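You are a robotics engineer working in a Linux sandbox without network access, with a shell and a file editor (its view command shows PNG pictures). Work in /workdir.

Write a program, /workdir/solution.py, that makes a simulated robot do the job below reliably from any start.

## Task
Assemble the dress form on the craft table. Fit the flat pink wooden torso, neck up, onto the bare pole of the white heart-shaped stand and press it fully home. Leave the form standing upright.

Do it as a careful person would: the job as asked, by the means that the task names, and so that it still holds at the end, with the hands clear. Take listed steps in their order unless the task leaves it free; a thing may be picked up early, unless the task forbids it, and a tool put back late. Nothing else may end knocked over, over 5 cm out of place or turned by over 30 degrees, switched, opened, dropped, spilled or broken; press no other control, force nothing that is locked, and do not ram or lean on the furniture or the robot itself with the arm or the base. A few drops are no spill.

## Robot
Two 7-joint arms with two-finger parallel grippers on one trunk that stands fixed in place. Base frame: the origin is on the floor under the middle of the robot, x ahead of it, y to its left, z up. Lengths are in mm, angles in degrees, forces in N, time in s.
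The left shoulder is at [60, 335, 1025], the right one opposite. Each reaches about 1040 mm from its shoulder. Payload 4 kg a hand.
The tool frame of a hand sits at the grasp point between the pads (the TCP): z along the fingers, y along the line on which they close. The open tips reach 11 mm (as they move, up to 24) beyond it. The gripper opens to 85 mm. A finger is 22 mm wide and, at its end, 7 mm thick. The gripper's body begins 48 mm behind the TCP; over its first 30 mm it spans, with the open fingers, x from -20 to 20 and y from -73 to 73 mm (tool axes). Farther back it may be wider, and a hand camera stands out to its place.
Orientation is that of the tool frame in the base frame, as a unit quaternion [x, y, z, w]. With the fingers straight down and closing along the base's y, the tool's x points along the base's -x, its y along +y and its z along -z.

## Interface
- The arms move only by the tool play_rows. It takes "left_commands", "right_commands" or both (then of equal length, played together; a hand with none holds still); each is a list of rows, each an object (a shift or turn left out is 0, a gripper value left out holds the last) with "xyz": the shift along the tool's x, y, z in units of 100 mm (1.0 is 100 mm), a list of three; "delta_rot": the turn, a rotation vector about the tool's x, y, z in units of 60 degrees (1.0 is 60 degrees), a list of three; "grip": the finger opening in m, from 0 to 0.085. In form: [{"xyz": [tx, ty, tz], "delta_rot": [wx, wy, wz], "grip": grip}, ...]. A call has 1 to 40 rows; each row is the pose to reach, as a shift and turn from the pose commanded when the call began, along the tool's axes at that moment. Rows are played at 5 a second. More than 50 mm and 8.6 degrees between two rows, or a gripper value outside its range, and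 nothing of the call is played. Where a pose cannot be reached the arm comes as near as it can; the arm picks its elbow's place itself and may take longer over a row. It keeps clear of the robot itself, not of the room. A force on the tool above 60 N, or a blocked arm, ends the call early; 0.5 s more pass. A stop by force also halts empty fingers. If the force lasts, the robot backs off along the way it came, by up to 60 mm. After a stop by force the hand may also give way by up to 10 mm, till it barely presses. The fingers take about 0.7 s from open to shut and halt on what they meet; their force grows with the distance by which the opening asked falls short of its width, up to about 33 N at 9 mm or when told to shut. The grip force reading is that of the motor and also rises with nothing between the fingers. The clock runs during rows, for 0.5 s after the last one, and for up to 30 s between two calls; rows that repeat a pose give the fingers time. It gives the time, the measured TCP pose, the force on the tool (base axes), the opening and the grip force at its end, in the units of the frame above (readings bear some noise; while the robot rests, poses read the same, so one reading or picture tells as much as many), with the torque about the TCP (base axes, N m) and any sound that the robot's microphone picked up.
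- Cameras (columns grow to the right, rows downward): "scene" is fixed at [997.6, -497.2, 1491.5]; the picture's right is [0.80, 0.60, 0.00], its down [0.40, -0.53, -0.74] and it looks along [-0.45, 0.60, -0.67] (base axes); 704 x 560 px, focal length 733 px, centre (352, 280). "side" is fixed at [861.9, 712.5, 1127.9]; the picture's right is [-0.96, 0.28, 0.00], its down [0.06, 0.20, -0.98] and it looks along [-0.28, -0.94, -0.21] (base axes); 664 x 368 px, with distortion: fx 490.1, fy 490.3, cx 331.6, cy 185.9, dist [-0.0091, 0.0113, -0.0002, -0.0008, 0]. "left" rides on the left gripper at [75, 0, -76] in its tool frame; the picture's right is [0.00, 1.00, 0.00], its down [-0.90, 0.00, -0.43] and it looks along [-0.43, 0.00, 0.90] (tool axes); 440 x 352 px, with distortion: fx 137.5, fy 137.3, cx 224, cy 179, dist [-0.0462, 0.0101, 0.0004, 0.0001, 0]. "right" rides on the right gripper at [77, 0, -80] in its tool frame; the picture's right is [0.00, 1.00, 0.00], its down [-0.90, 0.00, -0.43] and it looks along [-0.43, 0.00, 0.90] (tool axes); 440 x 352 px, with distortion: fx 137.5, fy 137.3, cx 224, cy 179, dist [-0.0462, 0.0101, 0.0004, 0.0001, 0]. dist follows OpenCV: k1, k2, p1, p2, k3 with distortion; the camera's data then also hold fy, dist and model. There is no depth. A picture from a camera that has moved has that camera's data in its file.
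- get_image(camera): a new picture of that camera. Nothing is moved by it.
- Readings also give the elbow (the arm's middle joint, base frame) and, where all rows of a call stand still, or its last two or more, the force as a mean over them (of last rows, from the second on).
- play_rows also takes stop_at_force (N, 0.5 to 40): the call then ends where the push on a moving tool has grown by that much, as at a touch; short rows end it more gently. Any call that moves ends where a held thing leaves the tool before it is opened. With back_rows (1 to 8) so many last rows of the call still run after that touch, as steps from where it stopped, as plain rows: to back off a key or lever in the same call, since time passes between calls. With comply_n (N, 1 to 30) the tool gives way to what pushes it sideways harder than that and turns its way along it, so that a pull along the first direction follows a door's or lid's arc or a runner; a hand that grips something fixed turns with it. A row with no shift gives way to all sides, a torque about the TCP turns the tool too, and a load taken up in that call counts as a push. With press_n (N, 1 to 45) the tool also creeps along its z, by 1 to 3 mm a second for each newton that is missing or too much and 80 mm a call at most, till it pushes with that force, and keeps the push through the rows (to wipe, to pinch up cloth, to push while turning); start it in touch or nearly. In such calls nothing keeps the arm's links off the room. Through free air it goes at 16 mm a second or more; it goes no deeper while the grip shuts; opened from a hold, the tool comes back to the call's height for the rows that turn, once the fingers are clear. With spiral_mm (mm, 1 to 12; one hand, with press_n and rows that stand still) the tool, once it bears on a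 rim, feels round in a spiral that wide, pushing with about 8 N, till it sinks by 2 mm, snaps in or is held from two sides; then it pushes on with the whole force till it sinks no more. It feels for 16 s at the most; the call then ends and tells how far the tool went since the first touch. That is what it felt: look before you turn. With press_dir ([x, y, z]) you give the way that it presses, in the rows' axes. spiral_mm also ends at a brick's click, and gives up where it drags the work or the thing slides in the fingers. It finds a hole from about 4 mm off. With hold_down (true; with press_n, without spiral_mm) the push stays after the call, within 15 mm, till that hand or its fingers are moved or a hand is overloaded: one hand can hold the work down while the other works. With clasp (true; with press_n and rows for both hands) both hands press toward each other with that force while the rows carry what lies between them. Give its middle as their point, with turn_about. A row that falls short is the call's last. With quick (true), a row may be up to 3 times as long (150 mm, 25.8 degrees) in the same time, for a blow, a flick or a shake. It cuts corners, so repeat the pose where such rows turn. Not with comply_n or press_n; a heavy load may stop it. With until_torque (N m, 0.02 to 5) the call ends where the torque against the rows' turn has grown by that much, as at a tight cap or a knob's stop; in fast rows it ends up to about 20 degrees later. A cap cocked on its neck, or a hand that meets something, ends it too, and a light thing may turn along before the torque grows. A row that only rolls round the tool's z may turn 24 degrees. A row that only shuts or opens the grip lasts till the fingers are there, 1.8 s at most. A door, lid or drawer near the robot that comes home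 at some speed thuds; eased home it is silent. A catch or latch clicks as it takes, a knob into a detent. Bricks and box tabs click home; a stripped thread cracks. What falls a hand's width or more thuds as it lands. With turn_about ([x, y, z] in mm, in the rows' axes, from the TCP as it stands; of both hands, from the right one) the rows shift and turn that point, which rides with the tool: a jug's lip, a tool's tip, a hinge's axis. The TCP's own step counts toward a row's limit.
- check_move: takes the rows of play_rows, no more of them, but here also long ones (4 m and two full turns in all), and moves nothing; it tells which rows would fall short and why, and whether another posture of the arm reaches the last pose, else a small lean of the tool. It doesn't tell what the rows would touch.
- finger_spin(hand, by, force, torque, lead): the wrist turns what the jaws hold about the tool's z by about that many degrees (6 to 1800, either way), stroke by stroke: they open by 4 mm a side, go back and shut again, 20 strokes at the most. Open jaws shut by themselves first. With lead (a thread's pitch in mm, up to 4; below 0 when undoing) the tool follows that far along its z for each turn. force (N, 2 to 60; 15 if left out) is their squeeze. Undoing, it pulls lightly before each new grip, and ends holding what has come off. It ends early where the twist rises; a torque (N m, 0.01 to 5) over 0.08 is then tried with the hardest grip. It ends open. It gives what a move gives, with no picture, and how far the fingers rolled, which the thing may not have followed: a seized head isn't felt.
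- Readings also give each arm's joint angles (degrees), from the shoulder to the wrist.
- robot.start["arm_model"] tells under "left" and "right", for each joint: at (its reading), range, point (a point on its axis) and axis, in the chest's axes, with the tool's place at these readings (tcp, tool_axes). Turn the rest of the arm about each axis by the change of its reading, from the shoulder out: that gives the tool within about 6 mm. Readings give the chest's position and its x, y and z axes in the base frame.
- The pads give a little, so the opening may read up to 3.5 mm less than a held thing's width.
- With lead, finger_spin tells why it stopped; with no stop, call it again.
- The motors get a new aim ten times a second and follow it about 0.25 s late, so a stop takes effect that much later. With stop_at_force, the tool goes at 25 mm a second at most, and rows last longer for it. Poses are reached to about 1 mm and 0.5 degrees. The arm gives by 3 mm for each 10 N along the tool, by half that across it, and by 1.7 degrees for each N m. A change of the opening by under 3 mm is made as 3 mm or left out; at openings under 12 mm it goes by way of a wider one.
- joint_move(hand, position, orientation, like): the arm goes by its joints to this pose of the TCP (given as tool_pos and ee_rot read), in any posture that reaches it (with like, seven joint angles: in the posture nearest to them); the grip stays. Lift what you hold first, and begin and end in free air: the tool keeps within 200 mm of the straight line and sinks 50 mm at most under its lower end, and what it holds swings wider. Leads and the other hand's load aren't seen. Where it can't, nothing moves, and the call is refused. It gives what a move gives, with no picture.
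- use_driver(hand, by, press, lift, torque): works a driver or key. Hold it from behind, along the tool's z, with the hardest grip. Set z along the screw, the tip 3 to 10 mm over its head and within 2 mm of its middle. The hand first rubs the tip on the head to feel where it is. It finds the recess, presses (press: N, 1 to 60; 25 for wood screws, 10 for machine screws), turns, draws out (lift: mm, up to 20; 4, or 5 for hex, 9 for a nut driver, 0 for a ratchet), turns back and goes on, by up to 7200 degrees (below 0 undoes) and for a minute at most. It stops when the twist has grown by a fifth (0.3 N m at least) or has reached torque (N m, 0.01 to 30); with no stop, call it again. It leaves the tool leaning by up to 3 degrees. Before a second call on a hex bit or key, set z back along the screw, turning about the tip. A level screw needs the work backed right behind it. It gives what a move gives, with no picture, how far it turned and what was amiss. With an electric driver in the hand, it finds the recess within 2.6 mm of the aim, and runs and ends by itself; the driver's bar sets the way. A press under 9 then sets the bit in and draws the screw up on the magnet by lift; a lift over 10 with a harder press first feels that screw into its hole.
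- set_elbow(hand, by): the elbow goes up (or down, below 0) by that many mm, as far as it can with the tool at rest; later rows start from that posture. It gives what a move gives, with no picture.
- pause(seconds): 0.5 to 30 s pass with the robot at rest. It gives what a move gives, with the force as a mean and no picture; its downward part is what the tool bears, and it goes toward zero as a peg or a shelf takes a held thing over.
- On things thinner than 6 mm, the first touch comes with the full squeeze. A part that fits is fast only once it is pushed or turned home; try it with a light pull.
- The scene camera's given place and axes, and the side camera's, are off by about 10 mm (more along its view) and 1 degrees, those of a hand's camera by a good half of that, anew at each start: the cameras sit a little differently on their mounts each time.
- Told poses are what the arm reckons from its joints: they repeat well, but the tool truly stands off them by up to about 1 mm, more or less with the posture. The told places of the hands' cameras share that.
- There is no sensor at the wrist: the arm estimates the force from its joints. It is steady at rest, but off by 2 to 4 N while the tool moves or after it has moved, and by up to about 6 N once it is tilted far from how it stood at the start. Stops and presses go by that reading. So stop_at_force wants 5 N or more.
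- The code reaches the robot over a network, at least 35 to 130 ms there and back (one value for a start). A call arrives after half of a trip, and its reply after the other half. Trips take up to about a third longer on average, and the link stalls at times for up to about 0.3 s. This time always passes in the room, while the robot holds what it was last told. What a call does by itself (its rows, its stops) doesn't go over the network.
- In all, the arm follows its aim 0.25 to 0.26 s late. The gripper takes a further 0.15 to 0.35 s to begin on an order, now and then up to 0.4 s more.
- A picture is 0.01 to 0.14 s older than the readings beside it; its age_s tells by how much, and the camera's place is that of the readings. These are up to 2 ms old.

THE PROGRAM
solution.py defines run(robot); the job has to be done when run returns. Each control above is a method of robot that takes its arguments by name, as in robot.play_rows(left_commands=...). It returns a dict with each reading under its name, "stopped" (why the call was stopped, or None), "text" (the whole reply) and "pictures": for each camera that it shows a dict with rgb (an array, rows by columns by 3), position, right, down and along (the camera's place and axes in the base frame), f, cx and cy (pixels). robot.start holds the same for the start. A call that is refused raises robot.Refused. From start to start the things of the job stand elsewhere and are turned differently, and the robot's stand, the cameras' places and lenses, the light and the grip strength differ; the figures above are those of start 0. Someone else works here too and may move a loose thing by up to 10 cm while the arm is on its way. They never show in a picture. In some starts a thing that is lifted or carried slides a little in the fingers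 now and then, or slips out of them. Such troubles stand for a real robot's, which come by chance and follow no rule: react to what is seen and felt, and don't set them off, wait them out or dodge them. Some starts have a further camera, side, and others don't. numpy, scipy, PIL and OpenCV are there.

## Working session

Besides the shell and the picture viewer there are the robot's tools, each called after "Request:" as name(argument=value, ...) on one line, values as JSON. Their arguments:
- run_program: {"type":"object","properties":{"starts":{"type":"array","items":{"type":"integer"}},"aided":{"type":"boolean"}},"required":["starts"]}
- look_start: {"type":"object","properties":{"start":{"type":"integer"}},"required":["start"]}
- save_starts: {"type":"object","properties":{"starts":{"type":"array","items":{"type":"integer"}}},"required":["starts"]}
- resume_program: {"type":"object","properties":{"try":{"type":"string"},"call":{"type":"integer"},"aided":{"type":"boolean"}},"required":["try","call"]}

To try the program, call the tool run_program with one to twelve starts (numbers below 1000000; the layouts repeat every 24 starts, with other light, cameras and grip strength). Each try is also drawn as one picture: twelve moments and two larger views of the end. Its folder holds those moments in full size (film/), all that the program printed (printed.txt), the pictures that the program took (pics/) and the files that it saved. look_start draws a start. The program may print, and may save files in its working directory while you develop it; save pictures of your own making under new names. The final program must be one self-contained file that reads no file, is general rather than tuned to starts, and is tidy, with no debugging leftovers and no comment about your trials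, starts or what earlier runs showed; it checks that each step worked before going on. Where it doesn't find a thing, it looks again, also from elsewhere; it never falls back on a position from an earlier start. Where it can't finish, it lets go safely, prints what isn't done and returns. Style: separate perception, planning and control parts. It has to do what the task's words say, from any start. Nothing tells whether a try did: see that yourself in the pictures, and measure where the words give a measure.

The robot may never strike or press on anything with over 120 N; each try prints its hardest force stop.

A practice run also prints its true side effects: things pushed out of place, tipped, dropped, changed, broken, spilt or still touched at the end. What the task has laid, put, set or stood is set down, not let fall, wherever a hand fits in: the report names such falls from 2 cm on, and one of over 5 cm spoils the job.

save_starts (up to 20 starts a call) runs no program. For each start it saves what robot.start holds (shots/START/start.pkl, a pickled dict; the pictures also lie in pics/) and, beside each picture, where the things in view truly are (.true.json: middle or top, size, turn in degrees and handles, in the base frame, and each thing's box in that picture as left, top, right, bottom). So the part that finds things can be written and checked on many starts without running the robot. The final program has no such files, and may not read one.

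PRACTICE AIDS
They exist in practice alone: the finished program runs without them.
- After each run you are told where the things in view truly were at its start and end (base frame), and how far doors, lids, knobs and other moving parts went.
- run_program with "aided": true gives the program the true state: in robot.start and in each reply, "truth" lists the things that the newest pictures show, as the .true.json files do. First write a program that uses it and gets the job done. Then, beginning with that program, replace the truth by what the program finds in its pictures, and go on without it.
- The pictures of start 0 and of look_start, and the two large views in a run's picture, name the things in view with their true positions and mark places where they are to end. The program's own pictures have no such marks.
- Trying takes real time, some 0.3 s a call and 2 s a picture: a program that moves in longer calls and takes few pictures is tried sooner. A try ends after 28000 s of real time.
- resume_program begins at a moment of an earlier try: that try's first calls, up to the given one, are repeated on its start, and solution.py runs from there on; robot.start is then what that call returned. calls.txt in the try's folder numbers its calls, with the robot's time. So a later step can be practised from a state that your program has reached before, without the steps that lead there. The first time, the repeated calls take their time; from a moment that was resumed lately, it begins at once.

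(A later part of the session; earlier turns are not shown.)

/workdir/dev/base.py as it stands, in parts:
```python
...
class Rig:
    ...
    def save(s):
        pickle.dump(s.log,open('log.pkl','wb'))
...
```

Request:
run_program(starts=[1000,2001,3002,4003,5004,6005,7006,8007,9008,10009,11010,12011])

```text
start 1000: the program ran to its end; ended at 164 s after 136 calls; force stops 0; side effects: none; picture: runs/030_start1000/film.png
truly, at the start (base frame, mm): heart-shaped stand middle [775.0, -100.0, 812.0], turned -117.0 degrees
truly, at the end (base frame, mm): heart-shaped stand middle [775.0, -100.0, 812.0], turned -117.0 degrees; pink torso middle [867.0, 100.0, 786.0], turned -124.0 degrees
truly, parts that move: glue gun switch slides from 0 (shut) to 7 (open) mm: -0 at the start, -0 to -0 on the way, -0 at the end; glue gun trigger turns from 0 (shut) to 20 (open) degrees: -0 at the start, -0 to -0 on the way, -0 at the end; glue stick in the gun slides from 0 (shut) to 52 (open) mm: 0 at the start, 0 to 0 on the way, 0 at the end
Setback: the torso slipped out of the fingers
Setback: cannot find the torso
Setback: cannot find the torso
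Setback: cannot find the torso
Setback: cannot find the torso
Not done: the torso is not pressed home on the stand's pole.

start 2001: the program ran to its end; ended at 80 s after 62 calls; force stops 0; side effects: none; picture: runs/030_start2001/film.png
truly, at the start (base frame, mm): heart-shaped stand middle [866.0, -303.0, 812.0], turned 157.0 degrees
truly, at the end (base frame, mm): heart-shaped stand middle [864.0, -304.0, 812.0], turned 157.0 degrees; pink torso middle [863.0, -306.0, 909.0], turned -148.0 degrees; white paper rose middle [1005.0, -129.0, 772.0], turned -127.0 degrees; white paper rose middle [1006.0, -81.0, 772.0], turned 135.0 degrees; green rose tray middle [1030.0, -105.0, 767.0], turned -90.0 degrees; white paper rose middle [1054.0, -129.0, 772.0], turned -9.0 degrees; small craft tongs middle [1082.0, -180.0, 766.0], turned 0.0 degrees; white paper rose middle [1055.0, -81.0, 772.0], turned -171.0 degrees; silicone mat middle [1095.0, -280.0, 761.0], turned -90.0 degrees; glue gun middle [1102.0, -280.0, 809.0], turned 180.0 degrees; glue gun trigger middle [1122.0, -280.0, 795.0], turned to -0.0 degrees (shut 0.0, open 20.0); glue gun switch middle [1144.0, -280.0, 859.0], slid to -0.0 (shut 0.0, open 7.0); pink paper rose middle [1130.0, -130.0, 772.0], turned -136.0 degrees; pink paper rose middle [1130.0, -80.0, 772.0], turned 18.0 degrees; pink rose tray middle [1155.0, -105.0, 767.0], turned -90.0 degrees; glue stick in the gun middle [1180.0, -280.0, 851.0], slid to 0.0 (shut 0.0, open 52.0)
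truly, parts that move: glue gun switch slides from 0 (shut) to 7 (open) mm: -0 at the start, -0 to -0 on the way, -0 at the end; glue gun trigger turns from 0 (shut) to 20 (open) degrees: -0 at the start, -0 to -0 on the way, -0 at the end; glue stick in the gun slides from 0 (shut) to 52 (open) mm: 0 at the start, 0 to 0 on the way, 0 at the end; heat tool switch slides from 0 (shut) to 7 (open) mm: 0 at the start, 0 to 0 on the way, 0 at the end
The dress form is assembled.

start 3002: the program ran to its end; ended at 117 s after 98 calls; force stops 0; side effects: none; picture: runs/030_start3002/film.png
truly, at the start (base frame, mm): heart-shaped stand middle [822.0, -244.0, 812.0], turned -95.0 degrees
truly, at the end (base frame, mm): heart-shaped stand middle [822.0, -244.0, 812.0], turned -95.0 degrees; pink torso middle [824.0, -244.0, 909.0], turned -143.0 degrees; white paper rose middle [1005.0, -129.0, 772.0], turned -127.0 degrees; white paper rose middle [1006.0, -81.0, 772.0], turned 135.0 degrees; green rose tray middle [1030.0, -105.0, 767.0], turned -90.0 degrees; white paper rose middle [1054.0, -129.0, 772.0], turned -9.0 degrees; white paper rose middle [1055.0, -81.0, 772.0], turned -171.0 degrees; small craft tongs middle [1082.0, -180.0, 766.0], turned 0.0 degrees; silicone mat middle [1095.0, -280.0, 761.0], turned -90.0 degrees; glue gun middle [1102.0, -280.0, 809.0], turned 180.0 degrees; pink paper rose middle [1130.0, -130.0, 772.0], turned -136.0 degrees; glue gun trigger middle [1122.0, -280.0, 795.0], turned to -0.0 degrees (shut 0.0, open 20.0); pink paper rose middle [1130.0, -80.0, 772.0], turned 18.0 degrees; glue gun switch middle [1144.0, -280.0, 859.0], slid to -0.0 (shut 0.0, open 7.0); pink rose tray middle [1155.0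, -105.0, 767.0], turned -90.0 degrees; glue stick in the gun middle [1180.0, -280.0, 851.0], slid to 0.0 (shut 0.0, open 52.0)
truly, parts that move: glue gun trigger turns from 0 (shut) to 20 (open) degrees: -0 at the start, -0 to -0 on the way, -0 at the end; glue stick in the gun slides from 0 (shut) to 52 (open) mm: 0 at the start, 0 to 0 on the way, 0 at the end; glue gun switch slides from 0 (shut) to 7 (open) mm: -0 at the start, -0 to -0 on the way, -0 at the end
The dress form is assembled.

start 4003: the program ran to its end; ended at 84 s after 62 calls; force stops 0; side effects: none; picture: runs/030_start4003/film.png
truly, at the start (base frame, mm): heart-shaped stand middle [953.0, -230.0, 812.0], turned -86.0 degrees
truly, at the end (base frame, mm): heart-shaped stand middle [951.0, -230.0, 812.0], turned -86.0 degrees; pink torso middle [954.0, -230.0, 909.0], turned -144.0 degrees; white paper rose middle [1005.0, -79.0, 772.0], turned -127.0 degrees; white paper rose middle [1006.0, -31.0, 772.0], turned 135.0 degrees; green rose tray middle [1030.0, -55.0, 767.0], turned -90.0 degrees; white paper rose middle [1054.0, -79.0, 772.0], turned -9.0 degrees; white paper rose middle [1055.0, -31.0, 772.0], turned -171.0 degrees; small craft tongs middle [1082.0, -130.0, 766.0], turned 0.0 degrees; pink paper rose middle [1130.0, -80.0, 772.0], turned -136.0 degrees; glue gun middle [1102.0, -230.0, 809.0], turned 180.0 degrees; glue gun switch middle [1144.0, -230.0, 859.0], slid to -0.0 (shut 0.0, open 7.0); pink paper rose middle [1130.0, -30.0, 772.0], turned 18.0 degrees; silicone mat middle [1095.0, -230.0, 761.0], turned -90.0 degrees; glue gun trigger middle [1122.0, -230.0, 795.0], turned to -0.0 degrees (shut 0.0, open 20.0); pink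 rose tray middle [1155.0, -55.0, 767.0], turned -90.0 degrees; glue stick in the gun middle [1180.0, -230.0, 851.0], slid to 0.0 (shut 0.0, open 52.0)
truly, parts that move: glue gun switch slides from 0 (shut) to 7 (open) mm: -0 at the start, -0 to -0 on the way, -0 at the end; glue gun trigger turns from 0 (shut) to 20 (open) degrees: -0 at the start, -0 to -0 on the way, -0 at the end; glue stick in the gun slides from 0 (shut) to 52 (open) mm: 0 at the start, 0 to 0 on the way, 0 at the end; heat tool switch slides from 0 (shut) to 7 (open) mm: 0 at the start, 0 to 0 on the way, 0 at the end
The dress form is assembled.

start 5004: the program ran to its end; ended at 90 s after 67 calls; force stops 0; side effects: none; picture: runs/030_start5004/film.png
truly, at the start (base frame, mm): heart-shaped stand middle [883.0, -84.0, 812.0], turned -84.0 degrees
truly, at the end (base frame, mm): heart-shaped stand middle [882.0, -86.0, 812.0], turned -84.0 degrees; pink torso middle [884.0, -86.0, 909.0], turned -143.0 degrees; white paper rose middle [1006.0, -81.0, 772.0], turned 135.0 degrees; white paper rose middle [1005.0, -128.0, 772.0], turned -127.0 degrees; green rose tray middle [1030.0, -105.0, 767.0], turned -90.0 degrees; white paper rose middle [1055.0, -80.0, 772.0], turned -171.0 degrees; white paper rose middle [1054.0, -129.0, 772.0], turned -9.0 degrees; small craft tongs middle [1082.0, -180.0, 766.0], turned 0.0 degrees; pink paper rose middle [1130.0, -80.0, 772.0], turned 18.0 degrees; pink paper rose middle [1130.0, -130.0, 772.0], turned -136.0 degrees; pink rose tray middle [1155.0, -105.0, 767.0], turned -90.0 degrees; pink paper rose middle [1179.0, -81.0, 772.0], turned -88.0 degrees; pearl-trimmed dress form middle [1183.0, 161.0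, 872.0], turned -102.0 degrees; glue gun middle [1102.0, -280.0, 809.0], turned -180.0 degrees; glue gun switch middle [1144.0, -280.0, 859.0], slid to -0.0 (shut 0.0, open 7.0); silicone mat middle [1095.0, -280.0, 761.0], turned -90.0 degrees
truly, parts that move: glue gun trigger turns from 0 (shut) to 20 (open) degrees: -0 at the start, -0 to -0 on the way, -0 at the end; glue stick in the gun slides from 0 (shut) to 52 (open) mm: 0 at the start, 0 to 0 on the way, 0 at the end; glue gun switch slides from 0 (shut) to 7 (open) mm: -0 at the start, -0 to -0 on the way, -0 at the end
The dress form is assembled.

start 6005: the program ran to its end; ended at 82 s after 62 calls; force stops 0; side effects: none; picture: runs/030_start6005/film.png
truly, at the start (base frame, mm): heart-shaped stand middle [836.0, 4.0, 812.0], turned -118.0 degrees
truly, at the end (base frame, mm): heart-shaped stand middle [836.0, 2.0, 812.0], turned -118.0 degrees; pink torso middle [838.0, 1.0, 909.0], turned -136.0 degrees; white paper rose middle [956.0, -131.0, 772.0], turned 135.0 degrees; white paper rose middle [955.0, -179.0, 772.0], turned -127.0 degrees; white paper rose middle [1005.0, -130.0, 772.0], turned -171.0 degrees; green rose tray middle [980.0, -155.0, 767.0], turned -90.0 degrees; white paper rose middle [1004.0, -179.0, 772.0], turned -9.0 degrees; pearl-trimmed dress form middle [1133.0, 111.0, 872.0], turned -102.0 degrees; peach-rose dress form middle [1111.0, 199.0, 779.0], turned -83.0 degrees; small craft tongs middle [1032.0, -230.0, 766.0], turned 0.0 degrees; pink paper rose middle [1080.0, -130.0, 772.0], turned 18.0 degrees; kraft paper sheet middle [1146.0, 190.0, 761.0], its own corners [[936.0, 427.0, 760.0], [935.0, -62.0, 760.0], [1356.0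, -62.0, 760.0], [1357.0, 426.0, 760.0]], 100% lying open; pink paper rose middle [1080.0, -180.0, 772.0], turned -136.0 degrees; pink rose tray middle [1105.0, -155.0, 767.0], turned -90.0 degrees; pink paper rose middle [1129.0, -131.0, 772.0], turned -88.0 degrees
truly, parts that move: glue gun trigger turns from 0 (shut) to 20 (open) degrees: -0 at the start, -0 to -0 on the way, -0 at the end
The dress form is assembled.

start 7006: the program ran to its end; ended at 101 s after 78 calls; force stops 0; side effects: none; picture: runs/030_start7006/film.png
truly, at the start (base frame, mm): heart-shaped stand middle [773.0, -220.0, 812.0], turned 90.0 degrees
truly, at the end (base frame, mm): heart-shaped stand middle [783.0, -320.0, 812.0], turned 91.0 degrees; pink torso middle [781.0, -320.0, 909.0], turned -149.0 degrees; white paper rose middle [1005.0, -129.0, 772.0], turned -127.0 degrees; white paper rose middle [1006.0, -81.0, 772.0], turned 135.0 degrees; green rose tray middle [1030.0, -105.0, 767.0], turned -90.0 degrees; white paper rose middle [1054.0, -129.0, 772.0], turned -9.0 degrees; small craft tongs middle [1082.0, -180.0, 766.0], turned 0.0 degrees; white paper rose middle [1055.0, -81.0, 772.0], turned -171.0 degrees; silicone mat middle [1095.0, -280.0, 761.0], turned -90.0 degrees; glue gun middle [1102.0, -280.0, 809.0], turned 180.0 degrees; glue gun switch middle [1144.0, -280.0, 859.0], slid to -0.0 (shut 0.0, open 7.0)
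truly, parts that move: glue stick in the gun slides from 0 (shut) to 52 (open) mm: 0 at the start, 0 to 0 on the way, 0 at the end; glue gun trigger turns from 0 (shut) to 20 (open) degrees: -0 at the start, -0 to -0 on the way, -0 at the end; glue gun switch slides from 0 (shut) to 7 (open) mm: -0 at the start, -0 to -0 on the way, -0 at the end
Setback: the stand is not where it was
The dress form is assembled.

start 8007: the program ran to its end; ended at 85 s after 63 calls; force stops 0; side effects: none; picture: runs/030_start8007/film.png
truly, at the start (base frame, mm): heart-shaped stand middle [955.0, -233.0, 812.0], turned 53.0 degrees
truly, at the end (base frame, mm): heart-shaped stand middle [953.0, -234.0, 812.0], turned 52.0 degrees; pink torso middle [952.0, -232.0, 909.0], turned -144.0 degrees; white paper rose middle [1056.0, -81.0, 772.0], turned 135.0 degrees; white paper rose middle [1055.0, -129.0, 772.0], turned -127.0 degrees; green rose tray middle [1080.0, -105.0, 767.0], turned -90.0 degrees; white paper rose middle [1105.0, -81.0, 772.0], turned -171.0 degrees; white paper rose middle [1104.0, -129.0, 772.0], turned -9.0 degrees; small craft tongs middle [1132.0, -180.0, 766.0], turned 0.0 degrees; pink paper rose middle [1180.0, -80.0, 772.0], turned 18.0 degrees; glue gun middle [1152.0, -280.0, 809.0], turned 180.0 degrees; pink paper rose middle [1180.0, -130.0, 772.0], turned -136.0 degrees; glue gun trigger middle [1172.0, -280.0, 795.0], turned to -0.0 degrees (shut 0.0, open 20.0); silicone mat middle [1145.0, -280.0, 761.0], turned -90.0 degrees; pink rose tray middle [1205.0, -105.0, 767.0], turned -90.0 degrees; glue stick in the gun middle [1230.0, -280.0, 851.0], slid to 0.0 (shut 0.0, open 52.0); pink paper rose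 middle [1229.0, -81.0, 772.0], turned -88.0 degrees
truly, parts that move: glue stick in the gun slides from 0 (shut) to 52 (open) mm: 0 at the start, 0 to 0 on the way, 0 at the end; glue gun trigger turns from 0 (shut) to 20 (open) degrees: -0 at the start, -0 to -0 on the way, -0 at the end; heat tool switch slides from 0 (shut) to 7 (open) mm: 0 at the start, 0 to 0 on the way, 0 at the end
The dress form is assembled.

start 9008: the program ran to its end; ended at 121 s after 101 calls; force stops 0; side effects: none; picture: runs/030_start9008/film.png
truly, at the start (base frame, mm): heart-shaped stand middle [721.0, -13.0, 812.0], turned -60.0 degrees
truly, at the end (base frame, mm): heart-shaped stand middle [721.0, -14.0, 812.0], turned -60.0 degrees; pink torso middle [723.0, -12.0, 909.0], turned -134.0 degrees; white paper rose middle [1006.0, -81.0, 772.0], turned 135.0 degrees; white paper rose middle [1005.0, -128.0, 772.0], turned -127.0 degrees; green rose tray middle [1030.0, -105.0, 767.0], turned -90.0 degrees
Setback: the torso slipped out of the fingers
The dress form is assembled.

start 10009: the program ran to its end; ended at 85 s after 63 calls; force stops 0; side effects: none; picture: runs/030_start10009/film.png
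truly, at the start (base frame, mm): heart-shaped stand middle [845.0, -83.0, 812.0], turned 59.0 degrees
truly, at the end (base frame, mm): heart-shaped stand middle [844.0, -84.0, 812.0], turned 59.0 degrees; pink torso middle [842.0, -83.0, 909.0], turned -142.0 degrees; white paper rose middle [1056.0, -31.0, 772.0], turned 135.0 degrees; white paper rose middle [1055.0, -79.0, 772.0], turned -127.0 degrees; green rose tray middle [1080.0, -55.0, 767.0], turned -90.0 degrees; white paper rose middle [1105.0, -31.0, 772.0], turned -171.0 degrees; white paper rose middle [1104.0, -79.0, 772.0], turned -9.0 degrees; small craft tongs middle [1132.0, -130.0, 766.0], turned 0.0 degrees; pink paper rose middle [1180.0, -30.0, 772.0], turned 18.0 degrees; pink paper rose middle [1180.0, -80.0, 772.0], turned -136.0 degrees
truly, parts that move: glue stick in the gun slides from 0 (shut) to 52 (open) mm: 0 at the start, 0 to 0 on the way, 0 at the end; glue gun trigger turns from 0 (shut) to 20 (open) degrees: -0 at the start, -0 to -0 on the way, -0 at the end; glue gun switch slides from 0 (shut) to 7 (open) mm: -0 at the start, -0 to -0 on the way, -0 at the end
The dress form is assembled.

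start 11010: the program ran to its end; ended at 126 s after 103 calls; force stops 0; side effects: none; picture: runs/030_start11010/film.png
truly, at the start (base frame, mm): heart-shaped stand middle [766.0, -76.0, 812.0], turned 69.0 degrees
truly, at the end (base frame, mm): heart-shaped stand middle [765.0, -76.0, 812.0], turned 69.0 degrees; pink torso middle [763.0, -76.0, 909.0], turned -140.0 degrees; white paper rose middle [1006.0, -81.0, 772.0], turned 135.0 degrees; white paper rose middle [1005.0, -129.0, 772.0], turned -127.0 degrees; green rose tray middle [1030.0, -105.0, 767.0], turned -90.0 degrees; white paper rose middle [1055.0, -81.0, 772.0], turned -171.0 degrees; white paper rose middle [1054.0, -129.0, 772.0], turned -9.0 degrees; small craft tongs middle [1082.0, -180.0, 766.0], turned 0.0 degrees
truly, parts that move: glue gun trigger turns from 0 (shut) to 20 (open) degrees: -0 at the start, -0 to -0 on the way, -0 at the end; glue gun switch slides from 0 (shut) to 7 (open) mm: -0 at the start, -0 to -0 on the way, -0 at the end
Setback: the torso slipped out of the fingers
The dress form is assembled.

start 12011: the program ran to its end; ended at 81 s after 62 calls; force stops 0; side effects: none; picture: runs/030_start12011/film.png
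truly, at the start (base frame, mm): heart-shaped stand middle [833.0, -75.0, 812.0], turned 27.0 degrees
truly, at the end (base frame, mm): heart-shaped stand middle [833.0, -76.0, 812.0], turned 27.0 degrees; pink torso middle [832.0, -74.0, 909.0], turned -141.0 degrees; white paper rose middle [1056.0, -81.0, 772.0], turned 135.0 degrees; white paper rose middle [1055.0, -128.0, 772.0], turned -127.0 degrees; green rose tray middle [1080.0, -105.0, 767.0], turned -90.0 degrees; white paper rose middle [1105.0, -80.0, 772.0], turned -171.0 degrees; white paper rose middle [1104.0, -129.0, 772.0], turned -9.0 degrees; small craft tongs middle [1132.0, -180.0, 766.0], turned 0.0 degrees; pink paper rose middle [1180.0, -80.0, 772.0], turned 18.0 degrees
truly, parts that move: glue gun switch slides from 0 (shut) to 7 (open) mm: -0 at the start, -0 to -0 on the way, -0 at the end; glue gun trigger turns from 0 (shut) to 20 (open) degrees: -0 at the start, -0 to -0 on the way, -0 at the end
The dress form is assembled.
```

```bash
cd /workdir; ls runs/030_start1000; ls runs/030_start1000/pics | head -100; cat runs/030_start1000/printed.txt; cat runs/030_start1000/calls.txt | head -120
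```

```text
calls.txt
film
film.png
pics
printed.txt
solution.py
000_left.json
000_left.png
000_right.json
000_right.png
000_scene.json
000_scene.png
000_side.json
000_side.png
003_left.json
003_left.png
007_right.json
007_right.png
012_left.json
012_left.png
015_left.json
015_left.png
025_left.json
025_left.png
031_right.json
031_right.png
039_left.json
039_left.png
049_left.json
049_left.png
053_right.json
053_right.png
056_left.json
056_left.png
060_right.json
060_right.png
063_left.json
063_left.png
067_right.json
067_right.png
070_left.json
070_left.png
074_right.json
074_right.png
077_left.json
077_left.png
081_right.json
081_right.png
084_left.json
084_left.png
088_right.json
088_right.png
091_left.json
091_left.png
095_right.json
095_right.png
098_left.json
098_left.png
102_right.json
102_right.png
105_left.json
105_left.png
109_right.json
109_right.png
112_left.json
112_left.png
116_right.json
116_right.png
119_left.json
119_left.png
123_right.json
123_right.png
126_left.json
126_left.png
130_right.json
130_right.png
133_left.json
133_left.png
136_right.json
136_right.png
140_left.json
140_left.png
143_right.json
143_right.png
147_left.json
147_left.png
150_right.json
150_right.png
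153_left.json
153_left.png
157_right.json
157_right.png
Setback: the torso slipped out of the fingers
Setback: cannot find the torso
Setback: cannot find the torso
Setback: cannot find the torso
Setback: cannot find the torso
Not done: the torso is not pressed home on the stand's pole.
1 0.1 s check_move
2 2.7 s play_rows
3 2.8 s get_image
4 4.4 s check_move
5 7.0 s play_rows
6 7.1 s get_image
7 7.5 s check_move
8 11.7 s play_rows
9 14.5 s play_rows
10 14.6 s get_image
11 14.7 s check_move
12 15.9 s play_rows
13 16.0 s get_image
14 17.2 s play_rows
15 20.6 s play_rows
16 21.5 s play_rows
17 23.4 s play_rows
18 25.0 s play_rows
19 25.4 s check_move
20 26.9 s play_rows
21 27.0 s get_image
22 27.2 s check_move
23 31.6 s play_rows
24 35.8 s play_rows
25 36.8 s play_rows
26 36.9 s get_image
27 37.0 s check_move
28 38.2 s play_rows
29 40.8 s play_rows
30 42.9 s play_rows
31 44.5 s play_rows
32 46.3 s play_rows
33 46.4 s get_image
34 46.6 s check_move
35 50.2 s play_rows
36 52.8 s play_rows
37 52.9 s check_move
38 55.4 s play_rows
39 55.5 s check_move
40 57.7 s play_rows
41 57.8 s get_image
42 58.6 s check_move
43 62.2 s play_rows
44 62.3 s get_image
45 63.2 s check_move
46 65.2 s play_rows
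47 65.3 s get_image
48 66.2 s check_move
49 67.8 s play_rows
50 67.9 s get_image
51 68.8 s check_move
52 71.2 s play_rows
53 71.3 s get_image
54 72.2 s check_move
55 74.4 s play_rows
56 74.5 s get_image
57 75.5 s check_move
58 77.8 s play_rows
59 77.9 s get_image
60 78.8 s check_move
61 81.3 s play_rows
62 81.4 s get_image
63 82.3 s check_move
64 84.5 s play_rows
65 84.6 s get_image
66 85.5 s check_move
67 87.7 s play_rows
68 87.8 s get_image
69 88.8 s check_move
70 90.8 s play_rows
71 90.8 s get_image
72 91.8 s check_move
73 93.4 s play_rows
74 93.5 s get_image
75 94.5 s check_move
76 96.8 s play_rows
77 96.9 s get_image
78 97.9 s check_move
79 100.1 s play_rows
80 100.2 s get_image
81 101.1 s check_move
82 103.5 s play_rows
83 103.6 s get_image
84 104.5 s check_move
85 107.0 s play_rows
86 107.1 s get_image
87 108.2 s check_move
88 110.3 s play_rows
89 110.5 s get_image
90 111.6 s check_move
91 113.8 s play_rows
92 113.9 s get_image
93 114.9 s check_move
94 116.9 s play_rows
95 117.0 s get_image
96 118.1 s check_move
97 119.8 s play_rows
98 119.9 s get_image
99 121.0 s check_move
100 123.4 s play_rows
101 123.5 s get_image
102 124.5 s check_move
103 126.7 s play_rows
104 126.8 s get_image
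105 127.9 s check_move
106 130.3 s play_rows
107 130.4 s get_image
108 131.2 s check_move
109 133.8 s play_rows
110 133.9 s get_image
111 134.8 s check_move
112 136.9 s play_rows
113 137.0 s get_image
114 138.0 s check_move
115 140.2 s play_rows
116 140.3 s get_image
117 141.2 s check_move
118 143.2 s play_rows
119 143.3 s get_image
120 144.2 s check_move
```

View /workdir/runs/030_start1000/film.png

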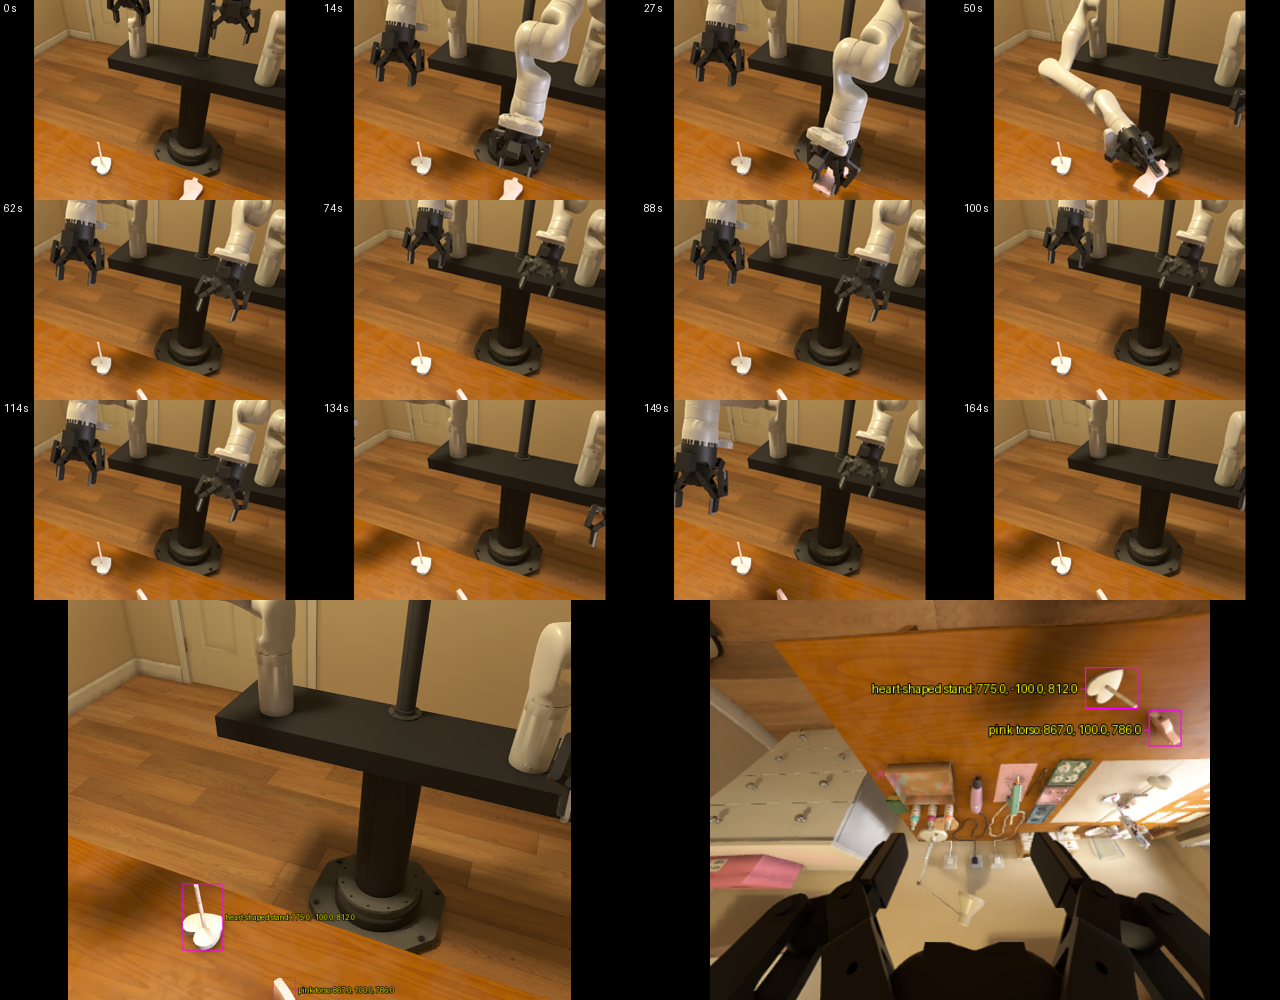

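```bash
cd /workdir; python -c "
from PIL import Image
import glob
fs=['049_left','053_right','056_left','060_right','063_left','067_right']
ims=[Image.open('runs/030_start1000/pics/%s.png'%f).convert('RGB').resize((660,528),Image.LANCZOS) for f in fs]
W=Image.new('RGB',(1980,1056))
for i,m in enumerate(ims): W.paste(m,((i%3)*660,(i//3)*528))
W.save('/tmp/m.png')
"; wc -l src/*.py; cat src/a_geometry.py
```

```text
  178 src/a_geometry.py
  434 src/b_perception.py
  318 src/c_planning.py
  145 src/d_control.py
  356 src/e_task.py
 1431 total
"""Fit the pink torso of a dress form onto the pole of its heart-shaped stand.

One hand lifts the flat torso by its hips and passes it to the other, which takes
it by its faces, turns it neck up, finds the pole under the eyes of both hand
cameras and presses it home.

Scene (perception) keeps the poses that the pictures show, Planner (planning)
chooses grasps and ways, Rig (control) moves the arms, and Job runs the steps.

Lengths are in mm, angles in degrees, forces in N. Poses are 4 x 4 matrices.
"""
import contextlib
import copy
import itertools
from collections import namedtuple

import cv2
import numpy as np
from scipy.interpolate import CubicSpline
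from scipy.ndimage import gaussian_filter1d
from scipy.spatial.transform import Rotation

HANDS = ("left", "right")
OTHER = {"left": "right", "right": "left"}
SIDE = {"left": 1, "right": -1}
UP = np.array([0.0, 0.0, 1.0])


class Setback(Exception):
    """A step did not work; the job goes on from what is seen next."""


# ------------------------------------------------------------------ geometry

def unit(v):
    v = np.asarray(v, float)
    return v / np.maximum(np.linalg.norm(v, axis=-1, keepdims=True), 1e-12)


def frame(rotation=None, origin=(0, 0, 0)):
    pose = np.eye(4)
    if rotation is not None:
        pose[:3, :3] = rotation
    pose[:3, 3] = origin
    return pose


def shift(x=0.0, y=0.0, z=0.0):
    return frame(origin=(x, y, z))


def turn(x=0.0, y=0.0, z=0.0):
    return frame(cv2.Rodrigues(np.radians([x, y, z], dtype=float))[0])


def inverse(pose):
    return frame(pose[:3, :3].T, -pose[:3, :3].T @ pose[:3, 3])


def apply(pose, points):
    return np.asarray(points) @ pose[:3, :3].T + pose[:3, 3]


def to_pose(step):
    """The pose made of a shift and a rotation vector."""
    return shift(*step[:3]) @ turn(*step[3:])


def to_step(pose):
    return np.r_[pose[:3, 3], Rotation.from_matrix(pose[:3, :3]).as_rotvec(degrees=True)]


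def carry_over(pose):
    """Maps a small step of a frame to the step of a frame that rides on it at `pose`."""
    back, (x, y, z) = pose[:3, :3].T, np.radians(pose[:3, 3])
    lever = np.array([[0, z, -y], [-z, 0, x], [y, -x, 0]])
    return np.block([[back, back @ lever], [np.zeros((3, 3)), back]])


def angle_between(a, b):
    return np.degrees(np.arccos(np.clip(unit(a) @ unit(b), -1, 1)))


def bearing(v):
    return np.degrees(np.arctan2(v[1], v[0]))


def pointing(heading, dip, roll=0.0):
    """A frame whose z points this way; without roll its x is on the upper side."""
    return turn(z=heading) @ turn(y=90 + dip) @ turn(z=180 + roll)


# -------------------------------------------------------------------- shapes

Plate = namedtuple("Plate", "points normals low high")


def plate(half_outline, low, high, spacing=2.5):
    """A flat part, mirrored about its y axis, as points along its outline."""
    points, normals = [], []
    for piece in half_outline:
        curve = CubicSpline(np.arange(len(piece)), piece)(np.linspace(0, len(piece) - 1, 200))
        run = np.r_[0, np.cumsum(np.linalg.norm(np.diff(curve, axis=0), axis=1))]
        marks = np.linspace(0, run[-1], 2 * round(run[-1] / spacing) + 1)
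        even = np.column_stack([np.interp(marks, run, c) for c in curve.T])
        points.append(even[1::2])
        normals.append(unit(even[2::2] - even[:-2:2])[:, ::-1] * [1, -1])
    both = [np.vstack([np.vstack(a), np.vstack(a) * [-1, 1]]) for a in (points, normals)]
    return Plate(*[np.pad(a, ((0, 0), (0, 1))) for a in both], low, high)


# The torso's origin is the mouth of its hole, y runs to the neck, z through its faces.
TORSO_LENGTH, HIP_HEIGHT, HIP_WIDTH, HOLE_DEPTH = 112.7, 19.0, 46.9, 12.0
TORSO = plate([
    [(0, 0), (21.6, 0)],
    [(21.6, 0), (22.3, 4), (22.9, 8), (23.2, 12), (23.4, 16), (23.4, 20), (23.2, 24),
     (22.6, 27.9), (21.6, 31.9), (20.4, 35.8), (19, 39.8), (17.5, 43.9), (16.8, 48),
     (17, 52), (17.9, 56), (18.9, 60), (20.2, 64), (21.7, 68), (23, 72), (24.2, 76),
     (25.3, 80), (26.2, 84), (26.8, 88), (26.4, 91.9), (25.2, 94.1), (23.6, 95.5),
     (20, 97.4), (15.2, 99.1), (10.7, 100.8), (8.1, 102.8), (6.9, 105.4), (6.7, 109),
     (6.5, TORSO_LENGTH)],
    [(6.5, TORSO_LENGTH), (0, TORSO_LENGTH)]], -6.0, 6.0)
TORSO_BOX = np.array([[(-27, 0, -6), (27, TORSO_LENGTH, 6)]])

# The stand's origin is on the table under its pole, y runs to the heart's notch.
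POLE_RADIUS, POLE_TOP = 3.0, 104.0
HEART = plate([
    [(0, -30.6), (4.6, -27.9), (8.5, -25.4), (12.1, -22.9), (15.3, -20.3), (18.5, -17.5),
     (21.6, -14.5), (24.9, -11.1), (28.2, -7), (31.1, -2), (33.3, 3.9), (33.7, 10.3),
     (32, 16.5), (28.3, 21.8), (22.9, 25.3), (16.4, 26.3), (9.6, 24.5), (3.8, 19.5),
     (0, 13.5)]], 0.0, 8.0)
SEATED = shift(z=POLE_TOP - HOLE_DEPTH) @ turn(x=90)        # the torso in the stand's frame
PLATES = {"torso": TORSO, "stand": HEART}
MIDDLES = {"torso": (0, TORSO_LENGTH / 2, 0), "stand": (0, 0, 0)}

FULLY_OPEN = 85.0


def tip_reach(gap):
    """How far the fingertips stand beyond the grasp point at this opening."""
    return 11 + 57.15 * (np.sqrt(1 - (gap / 114.3 - 0.1) ** 2) - 0.766)


def hand_boxes(gap):
    """The hand as boxes (two corners each) in its tool frame; the camera comes last."""
    inner, tip = gap / 2, tip_reach(gap)
    finger = np.array([[(-11, inner, tip - 38), (11, inner + 11, tip)],
                       [(-14, inner, tip - 60), (14, inner + 30, tip - 38)],
                       [(-20, 0.6 * inner, -90), (20, max(inner + 30, 62), tip - 60)]])
    fingers = np.sort(np.stack([finger, finger * [1, -1, 1]], 1).reshape(-1, 2, 3), axis=1)
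    body = [[(-20, -40, -90), (20, 40, -47)],
            [(-38, -43, -150), (38, 43, -72)],
            [(-48, -48, -330), (48, 48, -140)],
            [(-62, -18, -125), (-30, 18, -85)],
            [(40, -28, -200), (115, 28, -135)],
            [(30, -22, -115), (100, 22, -70)]]
    return np.vstack([fingers, body])


def box_points(boxes):
    """Corners, edge middles and face middles of boxes."""
    mix = np.array(list(itertools.product((0, 0.5, 1), repeat=3)))
    return (boxes[:, :1] + mix * (boxes[:, 1:] - boxes[:, :1])).reshape(-1, 3)


def box_distance(boxes, points):
    outside = np.maximum(boxes[:, :1] - points, points - boxes[:, 1:])
    return np.linalg.norm(np.maximum(outside, 0), axis=2).min()


def behind_boxes(boxes, eye, points):
    """Which points the boxes hide from the eye."""
    ray = points - eye + 1e-9
    a, b = (boxes[:, :1] - eye) / ray, (boxes[:, 1:] - eye) / ray
    enter, leave = np.minimum(a, b).max(2), np.maximum(a, b).min(2)
    return ((enter < leave) & (enter > 0) & (enter < 1)).any(0)
```

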